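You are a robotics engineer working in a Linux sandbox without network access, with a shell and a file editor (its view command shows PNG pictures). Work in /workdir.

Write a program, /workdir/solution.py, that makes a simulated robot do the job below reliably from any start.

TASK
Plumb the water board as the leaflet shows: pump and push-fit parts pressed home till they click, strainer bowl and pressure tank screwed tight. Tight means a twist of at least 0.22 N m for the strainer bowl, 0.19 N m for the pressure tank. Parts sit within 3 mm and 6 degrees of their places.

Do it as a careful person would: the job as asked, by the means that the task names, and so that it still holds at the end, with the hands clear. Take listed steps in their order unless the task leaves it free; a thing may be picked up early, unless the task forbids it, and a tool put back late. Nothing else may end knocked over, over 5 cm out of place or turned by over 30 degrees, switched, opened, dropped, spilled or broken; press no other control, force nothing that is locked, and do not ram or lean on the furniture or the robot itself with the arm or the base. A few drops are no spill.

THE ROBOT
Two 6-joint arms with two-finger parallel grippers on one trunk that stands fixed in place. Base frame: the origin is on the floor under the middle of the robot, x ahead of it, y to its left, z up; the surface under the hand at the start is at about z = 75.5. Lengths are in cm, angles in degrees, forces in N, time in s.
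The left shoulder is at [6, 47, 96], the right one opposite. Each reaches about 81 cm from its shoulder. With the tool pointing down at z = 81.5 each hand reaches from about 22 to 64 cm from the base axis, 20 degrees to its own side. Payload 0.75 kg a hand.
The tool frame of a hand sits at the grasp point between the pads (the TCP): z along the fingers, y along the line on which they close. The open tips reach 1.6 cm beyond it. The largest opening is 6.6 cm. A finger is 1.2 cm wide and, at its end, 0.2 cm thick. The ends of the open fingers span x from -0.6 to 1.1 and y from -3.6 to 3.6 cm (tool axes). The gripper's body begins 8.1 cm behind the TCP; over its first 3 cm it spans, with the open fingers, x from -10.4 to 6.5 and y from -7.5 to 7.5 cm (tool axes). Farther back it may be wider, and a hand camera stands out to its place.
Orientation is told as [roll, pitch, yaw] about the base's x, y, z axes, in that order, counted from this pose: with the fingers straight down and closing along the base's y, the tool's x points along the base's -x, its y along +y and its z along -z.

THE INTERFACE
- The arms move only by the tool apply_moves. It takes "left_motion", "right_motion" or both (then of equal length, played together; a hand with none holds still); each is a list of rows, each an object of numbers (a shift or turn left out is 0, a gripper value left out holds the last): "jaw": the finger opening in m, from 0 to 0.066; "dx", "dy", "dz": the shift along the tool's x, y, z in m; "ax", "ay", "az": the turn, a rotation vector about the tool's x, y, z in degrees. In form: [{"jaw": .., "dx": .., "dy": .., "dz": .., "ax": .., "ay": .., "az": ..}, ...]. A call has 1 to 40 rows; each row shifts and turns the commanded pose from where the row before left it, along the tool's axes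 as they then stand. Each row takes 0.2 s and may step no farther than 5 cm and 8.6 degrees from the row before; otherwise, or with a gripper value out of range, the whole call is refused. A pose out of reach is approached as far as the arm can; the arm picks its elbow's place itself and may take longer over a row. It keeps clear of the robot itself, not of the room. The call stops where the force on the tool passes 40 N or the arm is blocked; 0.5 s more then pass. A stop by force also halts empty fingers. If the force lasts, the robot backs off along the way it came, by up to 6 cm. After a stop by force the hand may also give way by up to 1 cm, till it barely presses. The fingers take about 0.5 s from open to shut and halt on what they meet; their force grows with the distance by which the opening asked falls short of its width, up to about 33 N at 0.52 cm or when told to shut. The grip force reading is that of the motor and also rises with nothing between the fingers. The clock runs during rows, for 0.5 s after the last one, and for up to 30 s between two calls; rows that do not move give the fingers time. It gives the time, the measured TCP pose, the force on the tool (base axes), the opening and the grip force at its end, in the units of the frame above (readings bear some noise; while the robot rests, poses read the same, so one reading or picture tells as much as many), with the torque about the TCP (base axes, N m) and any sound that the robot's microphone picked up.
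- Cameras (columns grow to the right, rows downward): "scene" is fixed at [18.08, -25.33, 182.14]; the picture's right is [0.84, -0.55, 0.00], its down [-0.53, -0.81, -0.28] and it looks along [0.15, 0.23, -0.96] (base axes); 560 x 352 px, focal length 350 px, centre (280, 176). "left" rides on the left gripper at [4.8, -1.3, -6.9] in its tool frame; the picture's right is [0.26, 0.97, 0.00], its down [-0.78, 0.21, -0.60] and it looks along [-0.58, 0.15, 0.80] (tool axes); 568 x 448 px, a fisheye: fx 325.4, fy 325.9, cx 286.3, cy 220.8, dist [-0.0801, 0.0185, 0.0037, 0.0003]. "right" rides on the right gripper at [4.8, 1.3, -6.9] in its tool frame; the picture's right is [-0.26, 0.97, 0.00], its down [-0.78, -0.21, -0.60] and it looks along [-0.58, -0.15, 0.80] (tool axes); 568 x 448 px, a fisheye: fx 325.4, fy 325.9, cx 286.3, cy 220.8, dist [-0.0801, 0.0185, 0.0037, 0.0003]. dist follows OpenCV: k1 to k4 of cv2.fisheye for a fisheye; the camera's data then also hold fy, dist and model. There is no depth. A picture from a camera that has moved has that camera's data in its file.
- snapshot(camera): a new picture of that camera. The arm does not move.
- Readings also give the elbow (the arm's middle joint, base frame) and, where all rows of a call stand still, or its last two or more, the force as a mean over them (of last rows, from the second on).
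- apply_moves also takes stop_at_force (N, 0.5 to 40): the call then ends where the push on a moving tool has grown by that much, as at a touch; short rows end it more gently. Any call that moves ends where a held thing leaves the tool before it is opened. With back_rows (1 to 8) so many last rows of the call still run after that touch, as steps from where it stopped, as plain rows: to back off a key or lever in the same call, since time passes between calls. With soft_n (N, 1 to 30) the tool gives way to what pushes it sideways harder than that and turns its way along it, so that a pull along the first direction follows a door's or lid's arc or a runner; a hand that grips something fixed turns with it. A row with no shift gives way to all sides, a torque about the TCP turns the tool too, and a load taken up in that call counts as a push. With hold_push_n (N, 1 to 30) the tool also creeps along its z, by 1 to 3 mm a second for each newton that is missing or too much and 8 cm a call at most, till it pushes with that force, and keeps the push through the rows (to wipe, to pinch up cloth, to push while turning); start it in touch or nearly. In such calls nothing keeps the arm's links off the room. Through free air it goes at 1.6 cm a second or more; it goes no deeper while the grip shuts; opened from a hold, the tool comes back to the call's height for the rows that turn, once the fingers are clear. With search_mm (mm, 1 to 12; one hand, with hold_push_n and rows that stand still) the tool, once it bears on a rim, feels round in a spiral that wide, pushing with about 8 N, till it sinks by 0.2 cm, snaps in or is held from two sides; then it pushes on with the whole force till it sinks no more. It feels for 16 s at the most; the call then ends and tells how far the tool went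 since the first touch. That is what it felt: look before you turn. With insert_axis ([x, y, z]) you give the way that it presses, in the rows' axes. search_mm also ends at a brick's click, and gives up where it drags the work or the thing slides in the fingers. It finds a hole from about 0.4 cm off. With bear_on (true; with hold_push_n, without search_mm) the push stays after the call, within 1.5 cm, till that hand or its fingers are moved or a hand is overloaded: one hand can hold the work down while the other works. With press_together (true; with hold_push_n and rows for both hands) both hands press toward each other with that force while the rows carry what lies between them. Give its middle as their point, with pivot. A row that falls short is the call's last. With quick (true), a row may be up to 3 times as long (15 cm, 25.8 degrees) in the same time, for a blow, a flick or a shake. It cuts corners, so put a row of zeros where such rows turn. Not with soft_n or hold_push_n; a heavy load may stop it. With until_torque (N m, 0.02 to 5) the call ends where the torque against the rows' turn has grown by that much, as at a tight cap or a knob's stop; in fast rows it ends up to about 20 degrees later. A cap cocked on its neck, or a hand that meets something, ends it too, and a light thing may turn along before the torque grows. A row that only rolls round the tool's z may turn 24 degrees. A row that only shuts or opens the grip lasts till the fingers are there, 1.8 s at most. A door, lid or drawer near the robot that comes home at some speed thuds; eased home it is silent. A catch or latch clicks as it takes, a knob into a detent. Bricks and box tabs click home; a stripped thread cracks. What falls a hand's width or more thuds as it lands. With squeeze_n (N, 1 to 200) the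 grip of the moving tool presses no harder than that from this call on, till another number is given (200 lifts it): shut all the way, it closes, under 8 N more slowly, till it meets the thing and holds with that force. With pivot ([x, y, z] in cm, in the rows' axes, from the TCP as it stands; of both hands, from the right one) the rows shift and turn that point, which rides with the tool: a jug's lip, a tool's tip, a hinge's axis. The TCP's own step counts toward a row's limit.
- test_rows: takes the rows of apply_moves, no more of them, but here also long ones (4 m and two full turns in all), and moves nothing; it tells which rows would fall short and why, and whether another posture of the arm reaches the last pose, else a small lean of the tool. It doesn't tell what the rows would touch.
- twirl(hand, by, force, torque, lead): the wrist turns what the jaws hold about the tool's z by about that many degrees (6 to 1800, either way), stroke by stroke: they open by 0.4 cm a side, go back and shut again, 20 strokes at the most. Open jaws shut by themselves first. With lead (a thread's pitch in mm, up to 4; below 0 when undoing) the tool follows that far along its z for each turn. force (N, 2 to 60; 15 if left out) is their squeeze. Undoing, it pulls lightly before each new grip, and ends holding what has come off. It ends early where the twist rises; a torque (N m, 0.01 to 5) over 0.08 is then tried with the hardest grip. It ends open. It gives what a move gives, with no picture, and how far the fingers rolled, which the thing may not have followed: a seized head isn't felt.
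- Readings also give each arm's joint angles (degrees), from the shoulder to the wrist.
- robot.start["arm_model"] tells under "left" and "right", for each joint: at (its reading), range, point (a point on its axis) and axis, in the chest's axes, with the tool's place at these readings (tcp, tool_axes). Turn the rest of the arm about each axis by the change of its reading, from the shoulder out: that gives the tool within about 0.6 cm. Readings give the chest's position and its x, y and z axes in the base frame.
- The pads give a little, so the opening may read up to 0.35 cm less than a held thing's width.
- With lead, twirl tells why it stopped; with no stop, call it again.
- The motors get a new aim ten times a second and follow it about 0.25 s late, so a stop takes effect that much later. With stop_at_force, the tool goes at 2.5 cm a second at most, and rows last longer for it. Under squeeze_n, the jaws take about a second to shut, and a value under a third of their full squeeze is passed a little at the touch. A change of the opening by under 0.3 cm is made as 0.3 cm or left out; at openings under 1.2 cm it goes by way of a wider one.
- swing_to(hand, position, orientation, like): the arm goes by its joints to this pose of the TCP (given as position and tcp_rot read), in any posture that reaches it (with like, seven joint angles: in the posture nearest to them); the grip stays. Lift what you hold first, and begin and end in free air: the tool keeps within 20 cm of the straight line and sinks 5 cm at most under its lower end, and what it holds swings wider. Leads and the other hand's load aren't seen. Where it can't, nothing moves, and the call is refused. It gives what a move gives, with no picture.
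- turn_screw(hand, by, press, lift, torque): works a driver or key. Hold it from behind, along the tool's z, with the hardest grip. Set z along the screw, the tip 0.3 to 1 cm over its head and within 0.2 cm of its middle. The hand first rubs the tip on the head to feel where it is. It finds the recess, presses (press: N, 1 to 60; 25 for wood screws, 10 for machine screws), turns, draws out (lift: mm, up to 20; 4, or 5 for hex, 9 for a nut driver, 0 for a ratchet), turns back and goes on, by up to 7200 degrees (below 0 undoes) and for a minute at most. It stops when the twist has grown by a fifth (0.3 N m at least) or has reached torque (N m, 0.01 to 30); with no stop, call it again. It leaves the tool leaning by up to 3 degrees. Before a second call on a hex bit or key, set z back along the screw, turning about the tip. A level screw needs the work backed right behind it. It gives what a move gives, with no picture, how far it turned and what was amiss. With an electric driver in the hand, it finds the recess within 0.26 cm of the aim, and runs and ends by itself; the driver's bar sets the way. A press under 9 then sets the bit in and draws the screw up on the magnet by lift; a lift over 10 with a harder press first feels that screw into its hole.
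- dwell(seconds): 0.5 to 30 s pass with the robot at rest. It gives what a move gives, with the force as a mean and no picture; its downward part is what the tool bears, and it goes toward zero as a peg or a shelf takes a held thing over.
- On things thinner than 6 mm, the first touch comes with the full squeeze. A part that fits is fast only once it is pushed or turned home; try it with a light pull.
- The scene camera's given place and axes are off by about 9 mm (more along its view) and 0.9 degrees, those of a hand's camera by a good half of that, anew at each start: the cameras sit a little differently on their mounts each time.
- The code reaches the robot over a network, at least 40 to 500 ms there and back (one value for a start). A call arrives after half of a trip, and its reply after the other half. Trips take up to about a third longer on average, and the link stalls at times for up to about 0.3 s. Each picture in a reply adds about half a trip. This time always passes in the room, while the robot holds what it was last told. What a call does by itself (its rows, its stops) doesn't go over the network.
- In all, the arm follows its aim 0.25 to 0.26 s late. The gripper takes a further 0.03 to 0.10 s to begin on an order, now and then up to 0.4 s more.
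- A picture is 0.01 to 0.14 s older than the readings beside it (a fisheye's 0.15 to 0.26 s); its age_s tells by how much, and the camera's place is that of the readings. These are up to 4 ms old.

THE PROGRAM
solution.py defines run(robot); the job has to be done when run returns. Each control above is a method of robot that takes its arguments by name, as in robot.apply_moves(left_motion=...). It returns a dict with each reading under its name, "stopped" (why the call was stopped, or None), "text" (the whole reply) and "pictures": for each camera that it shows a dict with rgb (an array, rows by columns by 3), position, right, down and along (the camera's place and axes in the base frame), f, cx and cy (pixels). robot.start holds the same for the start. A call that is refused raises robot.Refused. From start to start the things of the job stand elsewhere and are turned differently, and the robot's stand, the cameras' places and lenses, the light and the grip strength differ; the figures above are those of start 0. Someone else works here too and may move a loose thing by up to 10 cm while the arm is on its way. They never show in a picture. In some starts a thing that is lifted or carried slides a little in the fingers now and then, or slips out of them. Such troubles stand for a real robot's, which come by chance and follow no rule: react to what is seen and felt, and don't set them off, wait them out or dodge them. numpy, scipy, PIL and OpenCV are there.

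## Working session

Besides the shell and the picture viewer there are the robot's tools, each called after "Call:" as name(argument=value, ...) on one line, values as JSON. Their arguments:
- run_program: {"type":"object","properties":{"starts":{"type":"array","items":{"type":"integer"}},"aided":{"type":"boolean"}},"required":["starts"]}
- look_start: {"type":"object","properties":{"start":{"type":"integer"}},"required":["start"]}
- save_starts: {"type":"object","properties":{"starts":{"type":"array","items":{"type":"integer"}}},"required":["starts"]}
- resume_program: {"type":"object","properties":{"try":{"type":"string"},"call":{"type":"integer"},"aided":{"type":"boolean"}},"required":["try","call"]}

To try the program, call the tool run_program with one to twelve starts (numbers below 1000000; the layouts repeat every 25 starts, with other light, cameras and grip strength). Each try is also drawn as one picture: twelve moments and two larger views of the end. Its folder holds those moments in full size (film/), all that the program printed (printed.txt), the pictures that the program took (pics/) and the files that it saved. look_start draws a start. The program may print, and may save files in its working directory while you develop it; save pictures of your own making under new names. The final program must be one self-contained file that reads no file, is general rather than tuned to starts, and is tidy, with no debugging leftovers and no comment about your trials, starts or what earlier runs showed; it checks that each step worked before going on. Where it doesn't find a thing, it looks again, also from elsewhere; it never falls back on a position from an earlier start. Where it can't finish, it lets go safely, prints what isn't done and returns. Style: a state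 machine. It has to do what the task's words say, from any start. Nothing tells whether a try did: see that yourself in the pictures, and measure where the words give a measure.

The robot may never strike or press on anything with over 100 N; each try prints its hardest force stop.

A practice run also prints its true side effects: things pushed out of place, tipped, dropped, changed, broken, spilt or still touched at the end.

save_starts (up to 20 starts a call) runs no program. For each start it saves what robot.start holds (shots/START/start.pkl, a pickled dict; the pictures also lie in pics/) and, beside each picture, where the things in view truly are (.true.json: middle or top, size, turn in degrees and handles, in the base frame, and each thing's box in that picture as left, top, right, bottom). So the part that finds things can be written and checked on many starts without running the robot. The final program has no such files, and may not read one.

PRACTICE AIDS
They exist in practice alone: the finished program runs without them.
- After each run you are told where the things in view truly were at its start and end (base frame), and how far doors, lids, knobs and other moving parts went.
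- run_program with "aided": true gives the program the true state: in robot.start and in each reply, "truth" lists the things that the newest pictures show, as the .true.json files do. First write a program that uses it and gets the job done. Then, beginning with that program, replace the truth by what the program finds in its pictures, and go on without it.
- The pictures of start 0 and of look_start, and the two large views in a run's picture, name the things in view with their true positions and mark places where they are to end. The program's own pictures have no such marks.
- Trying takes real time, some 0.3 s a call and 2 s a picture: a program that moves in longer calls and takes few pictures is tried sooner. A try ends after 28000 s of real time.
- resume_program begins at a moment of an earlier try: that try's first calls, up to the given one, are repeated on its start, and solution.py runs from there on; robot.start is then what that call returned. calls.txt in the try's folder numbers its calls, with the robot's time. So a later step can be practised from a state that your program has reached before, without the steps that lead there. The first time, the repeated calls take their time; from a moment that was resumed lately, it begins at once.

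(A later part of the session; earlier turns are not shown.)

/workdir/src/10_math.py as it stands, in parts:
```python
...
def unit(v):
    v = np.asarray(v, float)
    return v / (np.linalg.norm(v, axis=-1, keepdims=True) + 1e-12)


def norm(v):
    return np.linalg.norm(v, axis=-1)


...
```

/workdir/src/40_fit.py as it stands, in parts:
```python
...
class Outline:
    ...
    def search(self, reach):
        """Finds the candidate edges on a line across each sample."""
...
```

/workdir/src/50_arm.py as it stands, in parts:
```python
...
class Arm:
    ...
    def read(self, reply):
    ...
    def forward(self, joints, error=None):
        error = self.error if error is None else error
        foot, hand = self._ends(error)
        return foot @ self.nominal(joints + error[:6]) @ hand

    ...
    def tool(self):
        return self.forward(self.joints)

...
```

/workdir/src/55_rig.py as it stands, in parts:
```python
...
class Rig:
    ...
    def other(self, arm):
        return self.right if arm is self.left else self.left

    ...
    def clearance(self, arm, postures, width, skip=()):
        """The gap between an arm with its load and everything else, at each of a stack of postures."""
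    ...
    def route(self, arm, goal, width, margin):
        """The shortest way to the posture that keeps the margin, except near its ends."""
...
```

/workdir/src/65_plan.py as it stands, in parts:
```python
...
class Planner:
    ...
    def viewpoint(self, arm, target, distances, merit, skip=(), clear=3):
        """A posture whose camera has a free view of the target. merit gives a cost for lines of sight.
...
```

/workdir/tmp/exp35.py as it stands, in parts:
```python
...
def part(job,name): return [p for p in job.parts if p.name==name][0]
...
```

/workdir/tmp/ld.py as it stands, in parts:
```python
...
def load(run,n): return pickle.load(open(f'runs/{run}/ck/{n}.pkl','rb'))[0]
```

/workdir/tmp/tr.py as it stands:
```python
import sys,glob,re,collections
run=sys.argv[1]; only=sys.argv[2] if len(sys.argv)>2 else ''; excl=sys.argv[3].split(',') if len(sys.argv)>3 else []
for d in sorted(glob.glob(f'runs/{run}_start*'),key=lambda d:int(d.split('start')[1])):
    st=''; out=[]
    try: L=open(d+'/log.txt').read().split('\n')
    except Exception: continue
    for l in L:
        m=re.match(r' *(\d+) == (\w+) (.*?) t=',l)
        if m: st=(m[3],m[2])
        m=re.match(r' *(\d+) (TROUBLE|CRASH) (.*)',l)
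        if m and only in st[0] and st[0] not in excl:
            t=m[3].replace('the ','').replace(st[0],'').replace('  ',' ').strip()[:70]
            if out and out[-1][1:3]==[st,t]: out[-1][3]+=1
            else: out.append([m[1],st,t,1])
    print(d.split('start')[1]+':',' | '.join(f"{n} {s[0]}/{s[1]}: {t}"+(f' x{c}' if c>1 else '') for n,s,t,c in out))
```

```bash
cd /workdir; cat src/60_eyes*; python3 tmp/tr.py 040 | cut -c1-200 | head -150
```

```text
# ---------------------------------------------------------------- looking and calibrating

CAMERA = stiffness(0.25, 0.1)            # how well a calibrated arm knows its camera's pose


def best_pose(view, body, others, poses, blur, samples=160):
    """Scores of a stack of poses of the body, judged by the edges that it shows at its own pose."""
    outline = Outline(view, body, others, hidden_by_hand=False)
    if len(outline) < 8:
        return np.zeros(len(poses))
    outline.thin(samples)
    return np.concatenate([edge_scores(outline, view.project(carry(chunk, outline.local)), blur)
                           for chunk in np.array_split(poses, len(poses) // 500 + 1)])


def grid(*axes):
    return np.array(list(itertools.product(*axes)), float)


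def steps(reach, size):
    return np.arange(-round(reach / size), round(reach / size) + 1) * size


class Eyes:
    """Takes pictures, and learns from them where the cameras and the hands truly are."""

    def __init__(self, rig):
        self.rig = rig
        self.board = Body('board', board_shape())
        self.sightings = []

    def view(self, arm):
        """A new picture of an arm's camera, placed by the arm's calibration."""
        view = View(self.rig.robot.snapshot(camera=arm.side)['pictures'][arm.side])
        arm.joints = arm.nominal_joints(view.pose @ inverse(arm.stated_mount))
        arm.follow()
        other = self.rig.other(arm)
        view.arm, view.joints, view.width = arm, arm.joints, arm.width
        view.beside = finger_bodies(other.tool, other.width) + [Body('palm', PALM, other.tool)]
        self.place(view)
        return view

    @staticmethod
    def place(view, camera=None):
        arm = view.arm
        view.pose = arm.forward(view.joints) @ arm.mount if camera is None else camera
        view.hand = finger_bodies(view.pose @ inverse(arm.mount), view.width) + view.beside

    @staticmethod
    def fit_mount(arm, views):
        """Corrects a camera's place on its hand by the outline of the open fingers, which stay dark in all views."""
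        light = np.percentile([view.rgb.mean(-1) for view in views], 75, axis=0)
        clear = np.clip((light / np.median(light) - 0.35) / 0.45, 0, 1)[..., None]
        view, fingers = copy.copy(views[0]), finger_bodies(np.eye(4), OPEN)
        view.rgb, view.blurred = clear * WOOD + (1 - clear) * BLACK, {}
        view.pose, view.hand = arm.stated_mount, []
        shifts = translations(grid(steps(1.4, 0.14), steps(1.4, 0.14), steps(1.5, 0.3)))
        scores = sum(best_pose(view, finger, fingers, inverse(shifts) @ finger.pose, 6, 60) for finger in fingers)
        view.pose = shifts[scores.argmax()] @ arm.stated_mount
        fit = Fit([view], fingers, {view: stiffness(0.35, 0.4)}, anchors={view: arm.stated_mount})
        trace('mount', fit=fit, step=offset(arm.stated_mount, view.pose))
        if min(fit.support(finger)[0] for finger in fingers) < 0.6:
            raise Trouble(f'the {arm.side} camera did not see its fingers')
        arm.mount = view.pose

    def find_board(self, view):
        """Searches the whole working area for the board."""
        board, found = self.board, []
        board.pose = shift(48, 0, BOARD_TOP)
        places = translations(grid(48 + steps(12, 1), steps(22, 1), [BOARD_TOP]))
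        tip = view.arm.forward(view.joints)[:3, 3]
        poses = np.concatenate([turn_about(tip, Z, yaw) @ places for yaw in steps(8, 4)])
        scores = best_pose(view, board, [], poses, 7)
        for _ in range(5):
            board.pose = poses[scores.argmax()]
            scores[norm(poses[:, :3, 3] - board.position) < 2.5] = 0
            fit = Fit([view], [board], {board: stiffness(3, 1.5)}, spreads=(16, 10, 6, 3, 1.5))
            found.append((fit.support()[1] * (fit.support()[0] > 0.55), board.pose))
        count, seen = max(found, key=lambda item: item[0])
        board.pose = shift(*seen[:2, 3], BOARD_TOP) @ turn(Z, heading(seen[:3, 0]))
        if count < 100:
            board.pose = None
            return False
        self.place(view, board.pose @ inverse(seen) @ view.pose)
        return self.sight(view, 0)

    def sight(self, view, doubt):
        """Notes where the camera is by the board, to calibrate the arm by. It may be off by doubt degrees."""
        if len(Outline(view, self.board, [])) < 150:
            return False
        if doubt:
            tip = view.arm.forward(view.joints)[:3, 3]
            turns = grid(steps(doubt, 1.2), steps(doubt, 1.2), steps(1.3 * doubt, 2))
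            poses = np.tile(np.eye(4), (len(turns), 1, 1))
            poses[:, :3, :3] = Rotation.from_rotvec(turns, degrees=True).as_matrix()
            poses = shift(tip) @ poses @ shift(-tip)
            scores = best_pose(view, self.board, [], poses @ self.board.pose, 5) - 2e-4 * dot(turns, turns)
            self.place(view, inverse(poses[scores.argmax()]) @ view.pose)
        fit = Fit([view], [self.board], {view: stiffness(2, 1)}, self.rig.bodies,
                  spreads=(12, 7, 4, 2, 1.3) if doubt else (5, 2.5, 1.3))
        share, count = fit.support()
        if share < 0.55 or count < 50:
            return False
        self.note(view, fit.seen)
        return True

    def note(self, view, information):
        floor = np.linalg.inv(stiffness(0.1, 0.04))
        information = np.linalg.solve(np.eye(6) + information @ floor, information)
        self.sightings.append((view.arm, view.joints, inverse(self.board.pose) @ view.pose,
                               (information + information.T) / 2))

    def calibrate(self, move_board):
        """Finds the errors of both arms, and the board's place, that best explain all sightings."""
        arms, size = self.rig.arms, len(ERROR_SPREAD)
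        spread = np.r_[ERROR_SPREAD, ERROR_SPREAD, np.full(3, 10 if move_board else 1e-4)]
        owners, joints, cameras, informations = (np.array(column) for column in zip(*self.sightings))

        def board_at(x):
            return nudged(self.board.pose, np.r_[0, 0, x[-1], x[-3:-1], 0])

        def misses(x):
            expected = np.zeros(cameras.shape)
            for arm, error in zip(arms, x[:2 * size].reshape(2, size)):
                expected[owners == arm] = arm.forward(joints[owners == arm], error) @ arm.mount
            return offset(expected, board_at(x) @ cameras)

        x = np.r_[arms[0].error, arms[1].error, 0, 0, 0]
        for _ in range(4 if move_board else 1):
            here = misses(x)
            jacobian = np.stack([(misses(x + 1e-3 * e) - here) / 1e-3 for e in np.eye(len(x))], -1)
            weights = informations / np.sqrt(1 + np.einsum('ni,nij,nj->n', here, informations, here) / 12)[:, None, None]
            matrix = np.einsum('nia,nij,njb->ab', jacobian, weights, jacobian, optimize=True) + np.diag(spread ** -2)
            x = x - np.linalg.solve(matrix, np.einsum('nia,nij,nj->a', jacobian, weights, here) + x / spread ** 2)
        arms[0].error, arms[1].error = x[:2 * size].reshape(2, size)
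        self.board.pose = board_at(x)
        return misses(np.r_[x[:-3], 0, 0, 0])

    def orient(self, views):
        """Finds the board and calibrates both arms by a first round of views."""
        for arm in self.rig.arms:
            self.fit_mount(arm, [view for view in views if view.arm is arm])
        for view in views:
            self.place(view)
        central = sorted(views, key=lambda view: norm(view.on_level(view.centre, BOARD_TOP) - (50, 0, BOARD_TOP)))
        if not any(self.find_board(view) for view in central[:8]):
            raise Trouble('the board was not found')
        for final in (False, True):
            for view in central:
                known = sum(sighting[0] is view.arm for sighting in self.sightings)
                self.place(view)
                if self.sight(view, 0 if final else 6 if known < 3 else 2.4) and not final:
                    self.calibrate(True)
            if not final:
                self.sightings = []
        if min(sum(sighting[0] is arm for sighting in self.sightings) for arm in self.rig.arms) < 3:
            raise Trouble('a camera saw too little of the board')
        self.calibrate(True)
        for view in views:
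            self.place(view)

    def anchor(self, view):
        """Places a close view by the board; tells whether enough of the board showed."""
        start = view.pose
        fit = Fit([view], [self.board], {view: stiffness(0.6, 0.3)}, self.rig.bodies, spreads=(12, 6, 3, 1.5))
        share, count = fit.support()
        trace('anchor', fit=fit, step=offset(start, view.pose))
        if share < 0.35 or share * count < 14:
            self.place(view)
            return False
        self.place(view, view.pose)
        self.note(view, fit.seen)
        return True

    def spot(self, part, views, options, doubt):
        """Fits the part from the best of these optional poses on; tells the share of its edges that were found."""
        start, others = part.pose, [body for body in self.rig.bodies if body is not part]
        misses = norm(carry(options, part.shape.marks) - carry(start, part.shape.marks)).mean(1)
        scores = sum(best_pose(view, part, [*others, *view.hand], options, 4, 100) for view in views) / len(views)
        part.pose = options[(scores - 0.03 * misses).argmax()]
        fit = Fit(views, [part], {part: doubt}, others, spreads=(8, 4, 2.5, 1.5), anchors={part: start})
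        share, count = fit.support()
        trace('spot', fit=fit, step=offset(start, part.pose))
        return share * count / (count + 5)

    def spot_standing(self, part, view, reach):
        """Corrects the pose of a part that is at rest within reach of where it is believed to be."""
        middle = part.middle
        yaws = steps(12 * reach, 6) if part.folds or abs(part.pose[2, 2]) < 0.95 else [0]
        options = np.concatenate([translations(grid(steps(reach, reach / 8), steps(reach, reach / 8), [0]))
                                  @ turn_about(middle, Z, yaw) @ part.pose for yaw in yaws])
        tilt = 3 if part.leans else 0.3
        return self.spot(part, [view], options, tied(part, shift(middle), (tilt, tilt, 10), (reach, reach, 0.35)))

    def spot_held(self, arm, views, hand, reach):
        """Corrects the grip by which the arm holds its load. hand is where the tool truly is."""
        part, pads = arm.load, hand @ shift(PAD)
        part.pose = hand @ inverse(arm.grip)
        slides = translations(grid(steps(reach, reach / 5), [0], steps(reach, reach / 5)))
        options = np.concatenate([pads @ slides @ turn(Y, swung) @ inverse(pads) @ part.pose for swung in steps(20 * reach, 4)])
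        hinge = frame(hand[:3, 1], part.pose[:3, :3] @ arm.handle.axis, pads[:3, 3])
        turns = np.array([8 if arm.handle.use == SHIFT or arm.handle.radius else 0.8, 10 * reach, 6 * reach])
        turns *= min(len(views), 2) * (0.1 if part.shape.clear else 0.5)
        share = self.spot(part, views, options, tied(part, hinge, turns, (0.4 * reach, 0.4 * reach, 0.1)))
        if share > part.faint:
            arm.grip = inverse(part.pose) @ hand
        arm.follow()
        return share
0: 44 pump/pick: is not in its place | 73 pump/dip: no clear route for left arm x2 | 306 long link/dip: no clear route for left arm x5 | 400 tank/align: no clear route for right arm x4 | 508 gauge/pre
1: 156 bowl/pick: is not in its place | 223 bowl/screw: left arm fell short x2 | 331 long link/dip: no clear route for left arm x5 | 476 tank/screw: right arm fell short | 483 tank/regrip: something i
2: 212 bowl/screw: left arm fell short | 219 bowl/regrip: something is in way of left arm | 234 bowl/pick: is not in its place x3 | 367 short link/press: right arm stopped in row 8 (right hand): force
3: 380 tank/screw: right arm stopped in row 3 (right hand): force on tool passed its limi | 432 stop/pick: is not in its place
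4: 90 pump/dip: right arm stopped in row 13 (right hand): force on tool passed its lim | 183 bowl/pick: is not in its place x5 | 415 tank/start_thread: right arm stopped in row 25 (right hand): force 
5: 130 screen/pick: fingers met something at | 180 screen/release: does not lie in its seat | 233 screen/pick: has not been seen x3 | 369 bowl/screw: left arm fell short | 372 bowl/regrip: left arm st
6: 306 long link/dip: no clear route for left arm x5 | 471 stop/pick: is not in its place x2 | 519 stop/hand_over: is not in its place x3 | 582 green riser/pick: is not in its place x4
7: 597 gauge/dip: a straight move is out of reach
8: 63 pump/dip: no clear route for left arm | 385 tank/screw: something is in way of right arm
9: 60 pump/dip: no clear route for left arm x3 | 86 pump/align: right arm stopped in row 2 (right hand): force on tool passed its limi | 98 pump/dip: no clear route for left arm | 120 ring/align: righ
11: 252 short link/hand_over: no clear route for left arm x4 | 379 tank/start_thread: right arm stopped in row 9 (right hand): force on tool passed its limi
24: 380 tank/start_thread: right arm stopped in row 8 (right hand): force on tool passed its limi | 487 gauge/pick: is not in its place x2 | 580 gauge/lift: right arm stopped in row 18 (right hand): f
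```

```bash
cd /workdir; cat tmp/ld.py; ls runs/040_start0/ck | sort -n | tr '\n' ' '; echo; python3 tmp/w.py 040 0 290 330 'anchor|creep|sink|settle' 1
```

```text
import sys; sys.path.insert(0,'dev')
from wrap import *
import types; m=types.ModuleType('exp'); sys.modules['exp']=m
class J(Job): pass
m.J=J
def load(run,n): return pickle.load(open(f'runs/{run}/ck/{n}.pkl','rb'))[0]
0.pkl 42.pkl 44.pkl 54.pkl 64.pkl 65.pkl 66.pkl 70.pkl 73.pkl 74.pkl 75.pkl 76.pkl 80.pkl 83.pkl 84.pkl 85.pkl 86.pkl 90.pkl 102.pkl 105.pkl 111.pkl 121.pkl 122.pkl 123.pkl 128.pkl 137.pkl 141.pkl 152.pkl 153.pkl 154.pkl 158.pkl 167.pkl 168.pkl 172.pkl 181.pkl 182.pkl 183.pkl 187.pkl 196.pkl 197.pkl 200.pkl 226.pkl 238.pkl 239.pkl 240.pkl 245.pkl 257.pkl 260.pkl 274.pkl 277.pkl 283.pkl 295.pkl 296.pkl 297.pkl 301.pkl 306.pkl 307.pkl 308.pkl 309.pkl 313.pkl 318.pkl 319.pkl 320.pkl 321.pkl 325.pkl 330.pkl 331.pkl 332.pkl 333.pkl 337.pkl 340.pkl 341.pkl 342.pkl 343.pkl 347.pkl 360.pkl 376.pkl 377.pkl 378.pkl 385.pkl 398.pkl 399.pkl 400.pkl 401.pkl 402.pkl 403.pkl 404.pkl 405.pkl 406.pkl 418.pkl 428.pkl 429.pkl 430.pkl 446.pkl 447.pkl 451.pkl 461.pkl 462.pkl 468.pkl 479.pkl 480.pkl 481.pkl 485.pkl 497.pkl 498.pkl 508.pkl 509.pkl 515.pkl 516.pkl 525.pkl 526.pkl 532.pkl 533.pkl 542.pkl 543.pkl 547.pkl 548.pkl 554.pkl 567.pkl 568.pkl 577.pkl 578.pkl 584.pkl 585.pkl 610.pkl 624.pkl 625.pkl 626.pkl 630.pkl 642.pkl 643.pkl 650.pkl 660.pkl 661.pkl 662.pkl 666.pkl 675.pkl 677.pkl 683.pkl 693.pkl 694.pkl 695.pkl 699.pkl 709.pkl 710.pkl 716.pkl 728.pkl 729.pkl 730.pkl 734.pkl 748.pkl 749.pkl 755.pkl 768.pkl 769.pkl 770.pkl 774.pkl 786.pkl 787.pkl 793.pkl 803.pkl 804.pkl 805.pkl 809.pkl 817.pkl 818.pkl 824.pkl 
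290 >r 1 nudge/settle q17,36,86,-9,69,106 a-q -0.1,-0.4,-1.4,-0.0,0.9,0.1
291 >r 4 nudge/creep q17,37,87,-9,67,106 a-q 0.0,-0.4,-0.3,-0.2,0.1,0.1
292 >r 3 nudge/creep q17,37,87,-9,66,106 a-q 0.1,-0.5,-0.2,-0.5,-0.1,0.3
293 >r 2 nudge/creep q16,38,88,-9,64,106 a-q 0.1,-0.6,-0.2,-0.5,0.1,0.7
294 >r 2 nudge/settle q17,38,88,-9,64,106 a-q 0.2,-0.6,-0.5,-0.1,0.9,0.3
295 >r 2 take/pick q17,38,88,-9,65,106 a-q 0.2,-0.7,-0.5,-0.2,0.5,0.3
295 gripped miss=[-.39 .29 -.01 -.01 -.02 -.11] width=1.02 wanted=1.16 lean=14.11 tilt=14.11 q=16.6,37.9,88.1,-9.1,64.7,106.4
295 == lift long link
296 >r 17 line/lift q17,34,87,-9,70,105 a-q 0.2,-2.7,-1.2,-0.2,0.6,0.2
296 == inspect long link
297 spot .72 n=63 ste=.7,-6.5,-.1,.4,.1,.1 pic=83 err=[-.70 -.26 -.03] tilt 6.3/5
297 way fix 2.19 lean=19.69 w=1.02
297 == align long link
298 >r 30 go/travel q66,42,63,-12,57,-18 a-q 0.1,-0.2,-1.2,-0.4,0.2,-0.1
299 >l 18 go/travel q88,21,110,-56,59,119 a-q -0.4,-0.7,1.2,-0.9,-1.0,0.5
301 spot .64 n=102 ste=-.1,.3,-.0,-.0,-.0,.0 pic=86 err=[-.38 -.11 -.01] tilt .3/1
301 == dip long link
302 >r 5 line/hover q66,44,64,-13,55,-17 a-q -0.1,-0.2,-0.2,-0.4,-0.4,0.4
303 >r 1 nudge/settle q66,44,64,-13,55,-17 a-q -0.1,-0.3,-0.4,-0.4,-0.3,0.1
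304 >r 1 nudge/settle q66,44,64,-13,54,-17 a-q -0.1,-0.2,-0.7,-0.5,-0.0,-0.0
306 TROUBLE no clear route for left arm
306 == recover long link
307 >r 2 holding/recover q66,44,64,-13,54,-17 a-q 0.0,-0.4,-0.9,-0.4,0.1,-0.0
307 == lift long link
308 >r 18 line/lift q66,42,62,-12,60,-18 a-q 0.0,-2.9,-1.3,0.1,0.4,-0.4
308 == inspect long link
309 spot .78 n=68 ste=.2,-.0,-.1,-.0,.2,.0 pic=87 err=[-.45 .05 .04] tilt .7/1
309 way fix 2.20 lean=19.79 w=1.02
309 == align long link
310 >r 3 go/travel q66,43,64,-12,56,-18 a-q 0.0,-0.2,-0.8,-0.2,0.1,0.0
311 >l 2 go/travel q88,21,110,-56,59,120 a-q -0.2,-2.6,1.0,-0.8,-0.6,0.7
313 spot .69 n=105 ste=-.2,.2,-.1,.0,-.0,-.0 pic=90 err=[-.42 -.14 .07] tilt .6/1
313 == dip long link
314 >r 4 line/hover q66,44,64,-13,54,-17 a-q 0.2,-0.6,-0.3,-0.4,-0.1,0.1
315 >r 2 nudge/settle q66,44,64,-13,54,-17 a-q 0.2,-0.6,-1.1,-0.4,0.4,0.0
316 >r 1 nudge/settle q66,44,64,-13,54,-17 a-q 0.3,-0.6,-1.2,-0.4,0.4,0.3
318 TROUBLE no clear route for left arm
318 == recover long link
319 >r 2 holding/recover q66,45,64,-13,54,-17 a-q 0.3,-0.7,-1.0,-0.3,0.5,0.3
319 == lift long link
320 >r 16 line/lift q66,42,62,-12,59,-19 a-q 0.2,-2.8,-1.4,-0.2,0.4,0.1
320 == inspect long link
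321 spot .80 n=69 ste=.0,.1,-.2,-.0,.1,.1 pic=91 err=[-.38 -.02 .08] tilt 1.2/1
321 way fix 2.19 lean=20.18 w=1.02
321 == align long link
322 >r 3 go/travel q66,42,65,-13,55,-17 a-q -0.1,0.3,-1.9,-0.3,0.7,-0.1
323 >l 2 go/travel q88,21,110,-56,58,120 a-q -0.3,-0.2,0.5,-0.7,-0.1,0.5
325 spot .68 n=105 ste=-.1,-.1,-.0,.0,.0,-.0 pic=94 err=[-.38 -.23 .05] tilt .3/1
325 == dip long link
326 >r 4 line/hover q66,44,65,-13,53,-17 a-q 0.3,-0.1,-1.6,-0.5,0.2,0.3
327 >r 1 nudge/settle q66,44,65,-13,53,-16 a-q 0.1,-0.3,-1.5,-0.1,0.8,-0.2
328 >r 1 nudge/settle q66,44,65,-13,53,-16 a-q 0.2,-0.2,-1.9,-0.2,1.0,-0.4
330 TROUBLE no clear route for left arm
330 == recover long link
```

```bash
cd /workdir; cat > tmp/a1.py <<'E'
exec(open('tmp/ld.py').read())
import time
for run,n in (('040_start0',306),('040_start1',331),('040_start2',425),('040_start6',306),('040_start8',63),('040_start9',60),('040_start0',73)):
    job=load(run,n); rig=job.rig; arm=job.arm; other=rig.other(arm)
    cam=(other.tool@other.mount)[:3,3]
    across=unit((cam-job.seat[:3,3])*(1,1,0))
    goal=job.planner.viewpoint(other, job.seat[:3, 3] + (job.part.depth + 0.5) * Z, (14, 18, 23, 29, 36),
            lambda sights: norm(sights) / 6 + 4 * (unit(sights) @ across) ** 2 + 8 * unit(sights)[:, 2] ** 2, [job.part])
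    print(run,n,other.joints.round(),goal.round(),rig.clearance(other,np.array([other.joints,goal]),OPEN).round(2), 'tips',other.tool[:3,3].round(),other.forward(goal)[:3,3].round(), 'holder',arm.tool[:3,3].round())
    for m in (2.5,1.5,.7):
        t=time.time(); r=rig.route(other,goal,OPEN,m); print(m,None if r is None else len(r),round(time.time()-t,1),end=' | ')
    print('home',rig.route(other,HOME,OPEN,1.5) is not None,end=' ')
    j=other.joints; other.joints=HOME.copy(); print(rig.route(other,goal,OPEN,1.5) is not None); other.joints=j
E
python3 tmp/a1.py
```

```text
040_start0 306 [ 88.  21. 110. -56.  59. 119.] [ 21.  44.  82.  52.  82. -83.] [2.53 2.85] tips [22.  7. 88.] [42. 17. 85.] holder [33.  6. 86.]
2.5 None 3.0 | 1.5 None 2.8 | 0.7 None 2.8 | home True True
040_start1 331 [ 80.  33.  99. -68.  65.  84.] [ 16.  52.  63.  54.  86. -70.] [3. 3.] tips [31.  6. 88.] [50. 17. 86.] holder [44.  5. 85.]
2.5 None 2.9 | 1.5 None 3.0 | 0.7 None 3.0 | home True True
040_start2 425 [ 75.  41.  86. -68.  61.  76.] [ 20.  42.  85.  66.  67. -73.] [1.98 2.96] tips [35.  2. 85.] [47. 14. 86.] holder [43.  1. 85.]
2.5 None 2.3 | 1.5 None 2.4 | 0.7 None 2.7 | home True True
040_start6 306 [ 84.  20. 106. -42.  77.  82.] [  18.    8.  134.   74.   43. -125.] [2.09 2.76] tips [23. 13. 90.] [35. 23. 87.] holder [34. 16. 86.]
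2.5 None 2.6 | 1.5 None 2.3 | 0.7 None 2.9 | home True True
040_start8 63 [ 77.  41.  79. -51.  60. 102.] [ 25.  45.  83.  69.  64. -33.] [3. 3.] tips [31. -2. 86.] [45. 10. 84.] holder [43. -3. 82.]
2.5 None 2.4 | 1.5 None 2.3 | 0.7 None 2.6 | home True True
040_start9 60 [ 75.  51.  77. -67.  65. 119.] [ 22.  50.  76.  68.  71. -73.] [2.79 2.67] tips [34. -2. 82.] [48. 11. 83.] holder [44. -2. 81.]
2.5 None 2.5 | 1.5 None 2.4 | 0.7 None 3.1 | home True True
040_start0 73 [ 83.  49.  63. -47.  78.  66.] [ 28.  42.  92.  68.  62. -36.] [2.2  2.93] tips [27. -3. 87.] [41. 10. 83.] holder [38. -2. 82.]
2.5 None 2.4 | 1.5 None 2.7 | 0.7 None 2.9 | home True True
```

```bash
cd /workdir; grep -h -A1 swing_to runs/040_start*/calls.txt | head -20 | cut -c1-200; python3 tmp/w.py 040 9 74 104 'anchor|creep|sink|settle' 1
```

```text
3 3.1 s swing_to
4 3.4 s snapshot
--
24 26.6 s swing_to
25 26.6 s snapshot
--
243 437.5 s swing_to
244 437.5 s snapshot
--
362 651.4 s swing_to
363 651.5 s snapshot
--
550 1018.7 s swing_to
551 1030.5 s apply_moves
--
612 1153.3 s swing_to
613 1153.3 s snapshot
--
3 3.4 s swing_to
4 3.6 s snapshot
74 >r 2 go/travel q49,50,54,3,69,-46 a-q -0.1,-3.0,0.1,0.2,-0.4,-0.3
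75 >l 2 go/travel q75,51,76,-67,66,119 a-q 0.1,-0.4,0.2,-0.3,-0.2,0.3
77 spot .65 n=168 ste=-.1,-.4,-.1,.0,.0,-.0 pic=16 err=[.70 .38 .06] tilt 1.1/0
77 == dip pump
78 >r 10 line/hover q49,53,54,4,68,-47 a-q -0.2,-1.2,-0.2,0.3,-0.2,-0.3
79 >r 2 nudge/settle q49,53,54,4,68,-47 a-q -0.2,-1.3,-1.2,0.2,0.3,-0.2
80 >r 1 nudge/settle q49,53,53,4,69,-47 a-q -0.2,-1.4,-0.7,0.2,-0.0,-0.2
82 TROUBLE no clear route for left arm
82 == recover pump
83 >r 2 holding/recover q49,53,53,4,69,-47 a-q -0.1,-1.6,-0.3,0.2,-0.1,-0.2
83 == lift pump
84 >r 17 line/lift q49,53,50,4,74,-46 a-q -0.1,-5.8,-1.2,0.0,0.4,0.1
84 == inspect pump
85 spot .68 n=84 ste=.3,.7,-.1,-.0,.0,.0 pic=17 err=[.66 .36 .03] tilt 3.6/3
85 way fix 2.82 lean=8.74 w=4.79
85 == align pump
86 >r 2 go/travel q49,53,52,3,73,-46 a-q 0.4,-5.4,1.5,-0.2,-3.2,-0.2 STOP
86 TROUBLE right arm stopped in row 2 (right hand): force on tool passed its limit at 40 N
86 == recover pump
87 >r 2 holding/recover q49,53,52,3,73,-46 a-q -0.0,-2.1,-0.3,0.0,-0.3,0.0 ?
87 == lift pump
88 >r 16 line/lift q49,53,48,3,79,-46 a-q 0.1,-5.2,-0.0,-0.2,-0.4,0.1 ?
88 == inspect pump
89 spot .67 n=82 ste=.0,-.1,-.1,.0,.0,-.0 pic=18 err=[.62 .42 .07] tilt 5.3/5
89 way fix 2.83 lean=8.70 w=4.79
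89 == align pump
90 >r 2 go/travel q49,52,52,3,70,-46 a-q 0.4,-4.5,0.6,-0.1,-0.8,-0.1 ?
92 >l 2 go/travel q75,50,76,-67,66,119 a-q -0.1,-2.2,-0.6,-0.4,0.2,0.3
94 spot .62 n=172 ste=.0,.1,.0,-.0,.1,-.0 pic=21 err=[.69 .38 .00] tilt 1.1/1
94 == dip pump
95 >r 4 line/hover q49,52,54,3,68,-47 a-q -0.1,-2.7,-0.4,0.2,-0.2,0.1
96 >r 2 nudge/settle q49,52,56,3,66,-47 a-q 0.2,-2.6,-0.7,0.2,0.1,0.4
98 TROUBLE no clear route for left arm
98 SKIP pump [([43.5, -3.2, 80.3], 0, -90.0)]
99 >r 2 holding/finish q49,52,56,3,66,-47 a-q 0.1,-2.5,-0.9,0.2,0.2,0.4
100 >r 14 line/lift q49,50,53,3,72,-46 a-q 0.1,-4.4,-0.7,0.1,-0.2,0.1
101 >r 21 go/travel q49,50,53,2,72,-46 a-q -55.9,-16.5,32.1,-3.3,-22.6,34.2 STOP
102 >l 16 go/park q11,-25,114,-1,70,1 a-q -0.8,-1.8,0.8,0.9,-0.5,-0.8
103 >r 17 go/park q47,50,58,2,72,-42 a-q -36.7,-77.2,56.8,-2.1,-2.3,42.7 ? STOP
103 == choose pump
103 == pick ring
103 take left h(0, 0, .2) d0.4 u0 r0 at=[43.82 33.13 77.25] tilt=.10
104 >l 8 go/travel q22,24,99,2,61,34 a-q 0.2,-1.5,0.5,0.4,-1.4,0.3
```

```bash
cd /workdir; grep -E '^(8[3-8]|10[0-3]) ' runs/040_start9/moves.txt | cut -c1-420; cat tmp/f.py
```

```text
83 right 2 t150.9 [43.6, -2.46, 81.09] F[-9.3, -10.0, -3.9] T[0.02, -0.17, -0.03] w4.79 g33.2 None {"right joints allow a turn about the tool's z of": [220.0, -120.0]}
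84 right 17 t155.0 [43.24, -2.99, 82.22] F[11.7, 13.5, -18.2] T[0.27, -0.17, -0.01] w4.79 g33.2 None {"right joints allow a turn about the tool's z of": [220.0, -130.0]}
86 right 2 t156.3 [43.12, -3.13, 81.61] F[-16.4, -17.5, -4.5] T[0.15, -0.29, 0.0] w4.79 g32.8 stopped in row 2 (right hand): the force on the tool passed its limit at 40 N (the readings are from after the stop); the commanded pose is now the measured one {"right joints allow a turn about the tool's z of": [220.0, -130.0], 'stops so far': '1, the hardest at 40 N', 'stopped in row 2 (right hand)': 'the force on the too
87 right 2 t157.2 [43.14, -3.13, 81.65] F[-15.2, -17.0, -4.9] T[0.15, -0.31, -0.04] w4.79 g32.6 None {"right joints allow a turn about the tool's z of": [220.0, -130.0], 'stops so far': '1, the hardest at 40 N'}
88 right 16 t161.1 [43.0, -3.36, 84.05] F[2.0, 2.6, -12.5] T[0.24, -0.18, 0.0] w4.79 g32.5 None {"right joints allow a turn about the tool's z of": [220.0, -130.0], 'stops so far': '1, the hardest at 40 N'}
100 right 14 t180.5 [43.21, -2.86, 83.88] F[-0.7, 0.0, -13.2] T[0.26, -0.17, -0.01] w4.79 g33.0 None {"right joints allow a turn about the tool's z of": [220.0, -130.0], 'stops so far': '1, the hardest at 40 N'}
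101 right 21 t181.8 [43.56, -3.08, 84.02] F[-5.9, -7.0, -2.4] T[0.09, -0.25, 0.0] w4.79 g32.8 stopped in row 3 (right hand): the force on the tool passed its limit at 40 N (the readings are from after the stop); the commanded pose is now the measured one {"right joints allow a turn about the tool's z of": [220.0, -130.0], 'stops so far': '2, the hardest at 40 N', 'stopped in row 3 (right hand)': 'the force on the too
102 left 16 t185.9 [35.25, 41.77, 107.44] F[9.3, -2.8, 5.9] T[0.08, 0.02, 0.02] w6.59 g0.0 None {"left joints allow a turn about the tool's z of": [170.0, -170.0], 'stops so far': '2, the hardest at 40 N'}
103 right 17 t187.1 [43.51, -6.24, 81.51] F[-12.9, -13.6, -4.9] T[-0.1, -0.03, 0.0] w4.79 g33.2 stopped in row 3 (right hand): the force on the tool passed its limit at 40 N (the readings are from after the stop); the commanded pose is now the measured one {"right joints allow a turn about the tool's z of": [210.0, -130.0], 'stops so far': '3, the hardest at 40 N', 'stopped in row 3 (right hand)': 'the force on the t
import sys,cv2,numpy as np
sys.path.insert(0,'dev'); from geo import tile
run=sys.argv[1]; sc=float(sys.argv[3]) if len(sys.argv)>3 else .6
ims=[]
for n in eval(sys.argv[2]):
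    im=cv2.imread(f'runs/{run}/fits/{n:03d}.jpg')
    ims+=[cv2.resize(x,None,fx=sc,fy=sc,interpolation=cv2.INTER_AREA) for x in np.hsplit(im,im.shape[1]//852)]
cv2.imwrite('tmp/a.png',tile(ims,int(sys.argv[4]) if len(sys.argv)>4 else 3))
```

```bash
cd /workdir; cat > tmp/st.py <<'E'
import json,glob,re,sys
for d in sorted(glob.glob(f'runs/{sys.argv[1]}_start*'),key=lambda d:int(d.split('start')[-1])):
    mv={int(l.split()[0]):l for l in open(d+'/moves.txt')}
    prev={}
    for l in open(d+'/aims.txt'):
        r=json.loads(l); q=r[4][:2]+r[4][3:]
        m=mv[r[0]]
        if (r[-1] and 'torque' not in m[:260]) or 'out of reach' in m:
            F=re.search(r'F(\[.*?\])',m)[1]; row=re.search(r'in row (\d+)',m)
            print(d.split('start')[-1],r[0],r[1][0],f'{row and row[1]}/{r[2]}',r[6],'/'.join(r[8:11]),'q',[round(x) for x in q],'d',[round(a-b) for a,b in zip(r[3],q)],F,'REACH' if 'out of reach' in m else re.search(r'hand\): (.{20})',m)[1])
E
python3 tmp/st.py 040
```

```text
0 359 r None/3 long link move/nudge/creep q [74, 46, 74, -18, 45, -5] d [0, 0, 0, -1, -1, 1] [0.8, 0.9, 4.3] REACH
0 505 l 5/5 gauge bear/press/step q [48, 51, 67, 15, 19, 157] d [0, 7, 2, 0, 3, 2] [-3.9, 3.9, -0.2] the force on the too
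0 506 l 5/5 gauge bear/press/step q [48, 51, 67, 15, 20, 156] d [0, 8, 3, 0, 3, 2] [-0.9, -0.8, -3.8] the force on the too
0 507 l 5/5 gauge bear/press/step q [48, 51, 67, 15, 19, 156] d [0, 10, 3, -1, 4, 3] [-4.7, 2.3, -5.3] the force on the too
0 521 l 3/5 gauge bear/press/step q [47, 52, 63, 19, 25, 151] d [0, 5, 2, -1, 2, 2] [-5.2, 4.1, 0.7] the force on the too
0 522 l 4/4 gauge bear/press/step q [47, 52, 63, 19, 25, 150] d [0, 7, 2, -1, 3, 3] [-2.8, 1.4, -1.3] the force on the too
0 523 l 5/5 gauge bear/press/step q [47, 52, 64, 19, 25, 150] d [0, 8, 3, -1, 4, 3] [-1.4, -0.4, -3.0] the force on the too
0 524 l 4/5 gauge bear/press/step q [47, 52, 64, 19, 25, 150] d [0, 10, 3, -2, 5, 3] [-3.2, 2.0, 0.5] the force on the too
0 538 l 5/5 gauge bear/press/step q [48, 53, 62, 10, 26, 162] d [0, 5, 2, 0, 2, 3] [-3.3, 3.4, -0.5] the force on the too
0 539 l 4/4 gauge bear/press/step q [48, 53, 62, 10, 26, 162] d [0, 6, 3, -1, 3, 4] [-3.2, 2.2, 1.0] the force on the too
0 540 l 5/5 gauge bear/press/step q [48, 53, 62, 10, 26, 162] d [0, 8, 3, 0, 3, 4] [-2.6, 2.2, 1.0] the force on the too
0 541 l 5/5 gauge bear/press/step q [48, 53, 62, 9, 26, 162] d [0, 10, 4, 0, 4, 4] [-5.0, 4.8, -0.8] the force on the too
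0 574 l 4/5 gauge bear/press/step q [45, 51, 70, 53, 19, 110] d [0, 7, 2, -1, 1, 3] [-5.4, 4.0, 1.7] the force on the too
0 575 l 5/5 gauge bear/press/step q [45, 51, 70, 53, 18, 109] d [0, 8, 3, -1, 2, 4] [-2.8, 0.9, 2.7] the force on the too
0 576 l 5/5 gauge bear/press/step q [45, 51, 70, 53, 19, 109] d [0, 10, 4, -1, 2, 4] [-2.8, 0.5, 1.6] the force on the too
0 590 l 5/5 gauge bear/press/step q [46, 51, 69, 41, 18, 125] d [0, 5, 2, -2, 2, 4] [-4.2, 2.9, 0.3] the force on the too
0 591 l 4/4 gauge bear/press/step q [46, 51, 69, 40, 17, 124] d [0, 7, 3, -1, 2, 4] [-2.3, 1.1, 1.2] the force on the too
0 592 l 5/5 gauge bear/press/step q [46, 51, 69, 39, 18, 124] d [0, 8, 3, -1, 2, 4] [-2.9, 0.7, -0.6] the force on the too
0 593 l 4/5 gauge bear/press/step q [46, 51, 69, 40, 18, 123] d [0, 10, 4, -1, 3, 5] [-2.4, -0.4, -0.9] the force on the too
1 223 l None/2  grip/let_go/screw q [39, 39, 78, -1, 61, -116] d [0, 0, 1, 0, -1, -4] [6.1, -3.9, 1.2] REACH
1 249 l None/2  grip/let_go/screw q [38, 40, 76, -1, 62, -10] d [0, 0, 1, 0, 0, -4] [0.6, 0.8, 1.0] REACH
1 476 r None/2  grip/let_go/screw q [34, 42, 73, -8, 24, 6] d [0, -1, 1, -1, 1, 3] [1.2, 1.3, -0.7] REACH
1 491 r 11/11  move/go/travel q [29, 40, 63, 22, 61, 120] d [-5, -1, -2, 4, -2, 2] [8.1, 4.0, 7.4] the force on the too
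1 644 r 4/5 stop bear/press/step q [29, 45, 74, -8, 32, 12] d [0, 6, 3, 1, 1, 1] [-7.7, -3.7, -0.1] the force on the too
1 645 r 4/4 stop bear/press/step q [29, 45, 74, -8, 32, 12] d [0, 7, 3, 1, 2, 1] [-7.3, -4.5, -0.3] the force on the too
1 646 r 5/5 stop bear/press/step q [29, 45, 74, -8, 32, 12] d [0, 9, 4, 1, 2, 0] [-6.3, -4.5, 0.0] the force on the too
1 660 r 2/5 stop bear/press/step q [29, 45, 74, -8, 33, 12] d [0, 6, 3, 1, 2, -1] [-7.8, -4.7, 1.2] the force on the too
1 661 r 4/4 stop bear/press/step q [29, 45, 74, -8, 33, 12] d [0, 7, 3, 1, 2, 0] [-9.0, -3.3, -0.4] the force on the too
1 662 r 4/5 stop bear/press/step q [29, 45, 74, -8, 33, 12] d [0, 9, 4, 1, 3, 0] [-7.8, -3.8, 0.3] the force on the too
1 697 r 4/5 stop bear/press/step q [29, 43, 79, -10, 24, 12] d [0, 6, 3, 1, 3, 0] [-7.8, -4.5, 1.3] the force on the too
1 698 r 4/4 stop bear/press/step q [29, 43, 79, -10, 24, 12] d [0, 7, 3, 1, 3, 0] [-7.3, -3.1, -0.5] the force on the too
1 699 r 5/5 stop bear/press/step q [29, 43, 79, -9, 24, 12] d [0, 9, 4, 1, 3, 1] [-5.9, -3.6, 0.0] the force on the too
1 713 r 3/5 stop bear/press/step q [29, 43, 79, -10, 24, 13] d [0, 6, 3, 1, 2, 0] [-8.4, -4.9, 1.6] the force on the too
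1 714 r 4/4 stop bear/press/step q [29, 43, 79, -10, 24, 13] d [0, 7, 3, 1, 3, 0] [-6.6, -3.4, 0.5] the force on the too
1 715 r 5/5 stop bear/press/step q [29, 43, 79, -10, 24, 13] d [0, 9, 4, 1, 3, 0] [-7.1, -4.1, -0.6] the force on the too
1 945 l 4/11  move/nudge/settle q [26, 30, 99, 2, 28, 5] d [-1, 0, -2, -6, 4, 3] [-5.2, 1.6, 8.8] the force on the too
1 1029 r 4/12  move/go/travel q [35, 45, 73, 74, 25, -56] d [-2, 1, -7, -8, 3, -72] [-7.0, -5.8, 5.9] the force on the too
1 1033 r 5/6  move/go/travel q [35, 45, 72, 72, 26, -69] d [-1, 0, -2, 0, 0, -20] [-6.0, -3.8, 5.9] the force on the too
1 1042 r 2/4  move/go/travel q [35, 45, 71, 71, 26, -64] d [1, 8, -16, -11, 2, -10] [-3.2, -1.0, 5.5] the force on the too
1 1046 r 2/4  move/go/travel q [35, 45, 70, 70, 26, -62] d [1, 8, -15, -10, 2, -12] [-3.5, -3.2, 5.7] the force on the too
1 1155 l None/2  grip/let_go/lay q [42, 48, 73, -30, 29, 50] d [0, 0, 1, -1, -1, 2] [-1.2, 1.3, -0.1] REACH
2 212 l None/2  grip/let_go/screw q [42, 45, 66, 0, 68, -127] d [0, 0, 0, 0, 0, -5] [5.4, -3.6, 0.6] REACH
2 362 r 5/5 short link bear/press/step q [43, 51, 62, -14, 32, -122] d [0, 4, 3, 1, 2, 0] [-7.2, -7.5, 0.4] the force on the too
2 363 r 4/4 short link bear/press/step q [43, 51, 62, -14, 33, -122] d [0, 6, 3, 1, 2, 0] [-6.4, -5.8, 2.3] the force on the too
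2 364 r 5/5 short link bear/press/step q [43, 51, 62, -14, 32, -121] d [0, 7, 4, 1, 3, -1] [-4.7, -4.9, -1.6] the force on the too
2 367 r 8/9  move/line/let_go q [44, 49, 66, -14, 31, -120] d [0, -7, 3, 0, 1, 0] [-5.5, -6.4, -6.3] the force on the too
2 732 l 6/6 red riser bear/press/step q [37, 52, 60, -5, 29, 12] d [0, 6, 3, 0, 2, 0] [-2.4, 1.5, 2.0] the force on the too
2 733 l 5/5 red riser bear/press/step q [37, 52, 61, -5, 29, 12] d [0, 7, 3, 0, 2, 0] [-10.9, 7.0, -1.6] the force on the too
3 380 r 3/3 tank bear/wind_back/screw q [32, 69, 18, -27, 112, -53] d [0, -3, 3, -1, -1, 1] [-13.2, -9.2, -7.3] the force on the too
4 90 r 13/18 pump move/line/dip q [48, 49, 65, 4, 56, -45] d [1, -7, 5, -2, -7, 0] [-6.4, -7.7, -3.8] the force on the too
4 299 l 4/4 short link bear/press/step q [46, 51, 58, -4, 43, -126] d [0, 6, 0, 1, 3, 1] [-6.3, 7.6, 1.0] the force on the too
4 415 r 25/25 tank move/swing_to/stroke q [42, 62, 28, -22, 85, 70] d [1, 1, -4, -1, 2, 2] [18.1, 17.9, 8.3] the force on the too
4 430 r 11/12  move/go/travel q [33, 38, 67, 12, 70, 99] d [-9, 0, -3, 14, -1, 6] [8.5, 4.4, 7.3] the force on the too
4 605 r 9/12  move/go/travel q [28, 37, 88, 63, 34, -81] d [3, 3, 5, 41, -8, -42] [-4.8, -2.8, -3.4] the force on the too
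5 369 l None/2  grip/let_go/screw q [52, 56, 46, 3, 78, -102] d [0, -1, 0, 0, 0, -5] [-5.2, 7.1, -0.8] REACH
5 372 l 3/14  move/go/travel q [52, 54, 51, 3, 75, -96] d [0, -16, 12, -1, -8, 102] [-12.4, 15.5, -2.9] the force on the too
5 645 r None/24  move/go/travel q [77, 34, 108, -101, 32, 130] d [0, 2, -1, 2, -1, -2] [0.0, -0.9, 4.4] REACH
5 647 r None/8  move/line/let_go q [78, 34, 108, -101, 32, 130] d [3, -8, 5, 3, 2, -1] [-0.1, -5.0, 4.3] REACH
5 660 r None/21  move/go/travel q [77, 36, 107, -102, 31, 131] d [0, 0, -1, 2, -1, -1] [-0.6, -0.9, 5.5] REACH
5 662 r None/8  move/line/let_go q [77, 36, 107, -99, 31, 128] d [3, -8, 5, 2, 2, 0] [0.1, 2.4, -2.4] REACH
5 675 r None/22  move/go/travel q [77, 34, 108, -102, 32, 132] d [0, 1, -1, 2, -1, -2] [-2.3, -10.9, 5.1] REACH
5 677 r None/8  move/line/let_go q [77, 35, 108, -102, 32, 131] d [3, -8, 5, 3, 2, -1] [-1.1, -5.4, 3.5] REACH
5 690 r None/24  move/go/travel q [78, 35, 107, -100, 32, 129] d [0, 1, 0, 0, -1, 1] [-1.4, -6.0, 4.3] REACH
5 692 r None/8  move/line/let_go q [78, 35, 106, -99, 32, 128] d [3, -8, 5, 3, 2, -1] [-1.2, -4.1, 4.4] REACH
5 703 r None/2  move/go/travel q [78, 36, 106, -100, 31, 129] d [0, 0, 1, 0, -1, 1] [-0.3, -1.3, 4.2] REACH
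5 705 r None/9  move/line/let_go q [78, 36, 106, -99, 32, 128] d [3, -8, 5, 2, 1, 0] [1.5, 3.3, -2.5] REACH
6 542 l None/6  move/line/let_go q [80, 55, 67, -50, 77, -145] d [3, -4, -2, 1, 4, -1] [2.2, 0.8, -7.1] REACH
8 387 r 4/10  move/line/let_go q [24, 63, 33, 39, 86, -94] d [-2, 0, -7, 0, 6, 2] [-23.6, -10.4, 0.1] the force on the too
8 536 l 5/5 gauge bear/press/step q [46, 61, 45, 2, 34, -3] d [0, 5, 0, 0, 3, 0] [1.3, -1.6, 0.8] the force on the too
9 86 r 2/2 pump move/go/travel q [49, 53, 52, 3, 73, -46] d [0, -5, 1, 0, -3, 0] [-16.4, -17.5, -4.5] the force on the too
9 101 r 3/21 pump move/go/travel q [49, 50, 53, 2, 72, -46] d [-56, -17, 32, -3, -23, 34] [-5.9, -7.0, -2.4] the force on the too
9 103 r 3/17 pump move/go/park q [47, 50, 58, 2, 72, -42] d [-37, -77, 57, -2, -2, 43] [-12.9, -13.6, -4.9] the force on the too
9 120 r 5/29  move/go/park q [47, 50, 58, 2, 75, -42] d [-37, -77, 57, -2, -5, 43] [-4.1, -4.3, -2.9] the force on the too
9 351 r 4/5 short link bear/press/step q [43, 56, 50, 18, 47, 31] d [0, 6, 3, -2, 2, 1] [12.1, 11.2, 0.4] the force on the too
9 352 r 4/4 short link bear/press/step q [43, 56, 51, 17, 47, 31] d [0, 7, 3, -2, 3, 2] [-0.5, 1.8, -6.7] the force on the too
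11 379 r 9/10 tank bear/start_thread/step q [44, 62, 36, -41, 71, 80] d [0, -3, -3, -1, 1, 0] [-11.2, -12.0, -2.5] the force on the too
24 380 r 8/8 tank bear/start_thread/step q [34, 65, 26, -30, 107, -53] d [0, -3, -1, -1, 0, -1] [21.0, 14.3, 3.8] the force on the too
24 580 r 18/20 gauge move/line/lift q [29, 62, 50, 30, 38, 52] d [1, -7, 0, -1, 2, 3] [5.0, 2.4, -1.3] the force on the too
24 609 r 7/10 gauge bear/draw_out/dip q [40, 34, 97, -73, 25, 93] d [1, -3, -1, 1, 0, -2] [0.6, 0.8, -0.1] the held thing left 
```

```bash
cd /workdir; grep -E '^(223) ' runs/040_start1/moves.txt | cut -c100-700;  grep -E '^(645|647) ' runs/040_start5/moves.txt | cut -c100-700; grep -E '^(542) ' runs/040_start6/moves.txt | cut -c100-700;  grep -E '^(359) ' runs/040_start0/moves.txt | cut -c100-700; grep -E '^(1155) ' runs/040_start1/moves.txt | cut -c100-700
cat > tmp/ph.py <<'E'
import json,glob,re,sys,numpy as np
bins=[15,30,40,45,50,55,60,70,80,100,160]
for d in sorted(glob.glob(f'runs/040_start*'),key=lambda d:int(d.split('start')[-1])):
    mv={int(l.split()[0]):l for l in open(d+'/moves.txt')}
    o=[]
    for l in open(d+'/aims.txt'):
        r=json.loads(l); q=r[4][:2]+r[4][3:]
        if r[8]=='move' and r[9] in('go','line','swing_to','nudge'):
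            F=eval(re.search(r'F(\[.*?\])',mv[r[0]])[1]); o.append((q[2],np.linalg.norm(F),r[1]=='left'))
    o=np.array(o)
    for side in (0,1):
        print(d.split('start')[-1],'rl'[side],[ (lambda x:f'{x.max():.0f}' if len(x) else '-')(o[(o[:,0]>=a)&(o[:,0]<b)&(o[:,2]==side),1]) for a,b in zip(bins,bins[1:])])
print(bins)
E
python3 tmp/ph.py | tr -d "'"
```

```text
t hand out of reach, approached as far as the arm can': "row 1 (row 1: the arm can't take that pose from this posture; short by 0.0 cm and 3.0 degrees)", "left joints allow a turn about the tool's z of": [60.0, -290.0]}
'right hand out of reach, approached as far as the arm can': "row 23 (row 23: the arm would meet the robot's body; short by 2.4 cm and 3.0 degrees)", "right joints allow a turn about the tool's z of": [0.0, -10.0], 'stops so far': '1, the hardest at 40 N'}
ight hand out of reach, approached as far as the arm can': "row 1 (row 1: the arm would meet the robot's body; short by 0.5 cm and 1.0 degrees)", "right joints allow a turn about the tool's z of": [0.0, -10.0], 'stops so far': '1, the hardest at 40 N'}
'left hand out of reach, approached as far as the arm can': "row 1 (row 1: the arm would meet the robot's body; short by 0.3 cm and 0.0 degrees)", "left joints allow a turn about the tool's z of": [0.0, -20.0]}
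ht hand out of reach, approached as far as the arm can': "row 2 (row 2: the arm would meet the robot's body; short by 0.4 cm and 0.0 degrees)", "right joints allow a turn about the tool's z of": [140.0, 0.0]}
'left hand out of reach, approached as far as the arm can': "row 1 (row 1: the arm can't take that pose from this posture; short by 0.0 cm and 3.0 degrees)", "left joints allow a turn about the tool's z of": [220.0, -120.0], 'stops so far': '18, the hardest at 57 N'}
0 r [-, -, -, -, 22, 25, 21, 19, 20, 15]
0 l [-, -, -, -, -, 19, 23, 19, 17, 16]
1 r [-, 32, -, -, 22, 22, 25, 22, 18, 15]
1 l [-, 30, 28, 28, 25, 29, 27, 21, 37, 16]
2 r [27, 27, 23, 21, 24, 25, 30, 21, 22, 15]
2 l [-, 31, 32, -, 29, 28, 26, 21, 18, 15]
3 r [20, -, -, 24, 27, 20, 21, 19, 18, 16]
3 l [34, 32, 27, 29, 26, 25, 22, 20, 18, 14]
4 r [27, -, 29, 27, 30, 30, 22, 21, 19, 17]
4 l [29, 34, 30, 22, 27, 21, 22, 21, 17, 14]
5 r [-, 38, 29, 26, 24, 26, 23, 20, 21, 17]
5 l [17, 31, 30, 28, 28, 26, 21, 23, 19, 16]
6 r [27, 27, 28, 25, 27, 25, 21, 21, 15, 14]
6 l [-, -, -, -, -, 24, 28, 23, 18, 19]
7 r [28, 33, 27, 27, 26, 25, 23, 20, 13, 27]
7 l [10, 27, 25, 26, 26, 24, 22, 19, 25, 12]
8 r [30, 34, -, 26, 26, 25, 25, 20, 19, 15]
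8 l [-, 30, 31, 25, 23, 27, 23, 20, 18, 16]
9 r [27, 24, -, 13, 36, 23, 24, 21, 18, 16]
9 l [-, -, -, 21, -, 27, 22, 21, 25, 15]
11 r [30, 34, 29, 27, 28, 31, 23, 21, 19, 15]
11 l [-, -, -, -, 25, 28, 24, 21, 20, 15]
24 r [19, -, 25, 26, 24, 26, 22, 19, 16, 16]
24 l [4, 30, 32, 18, 27, 27, 21, 19, 18, 14]
[15, 30, 40, 45, 50, 55, 60, 70, 80, 100, 160]
```

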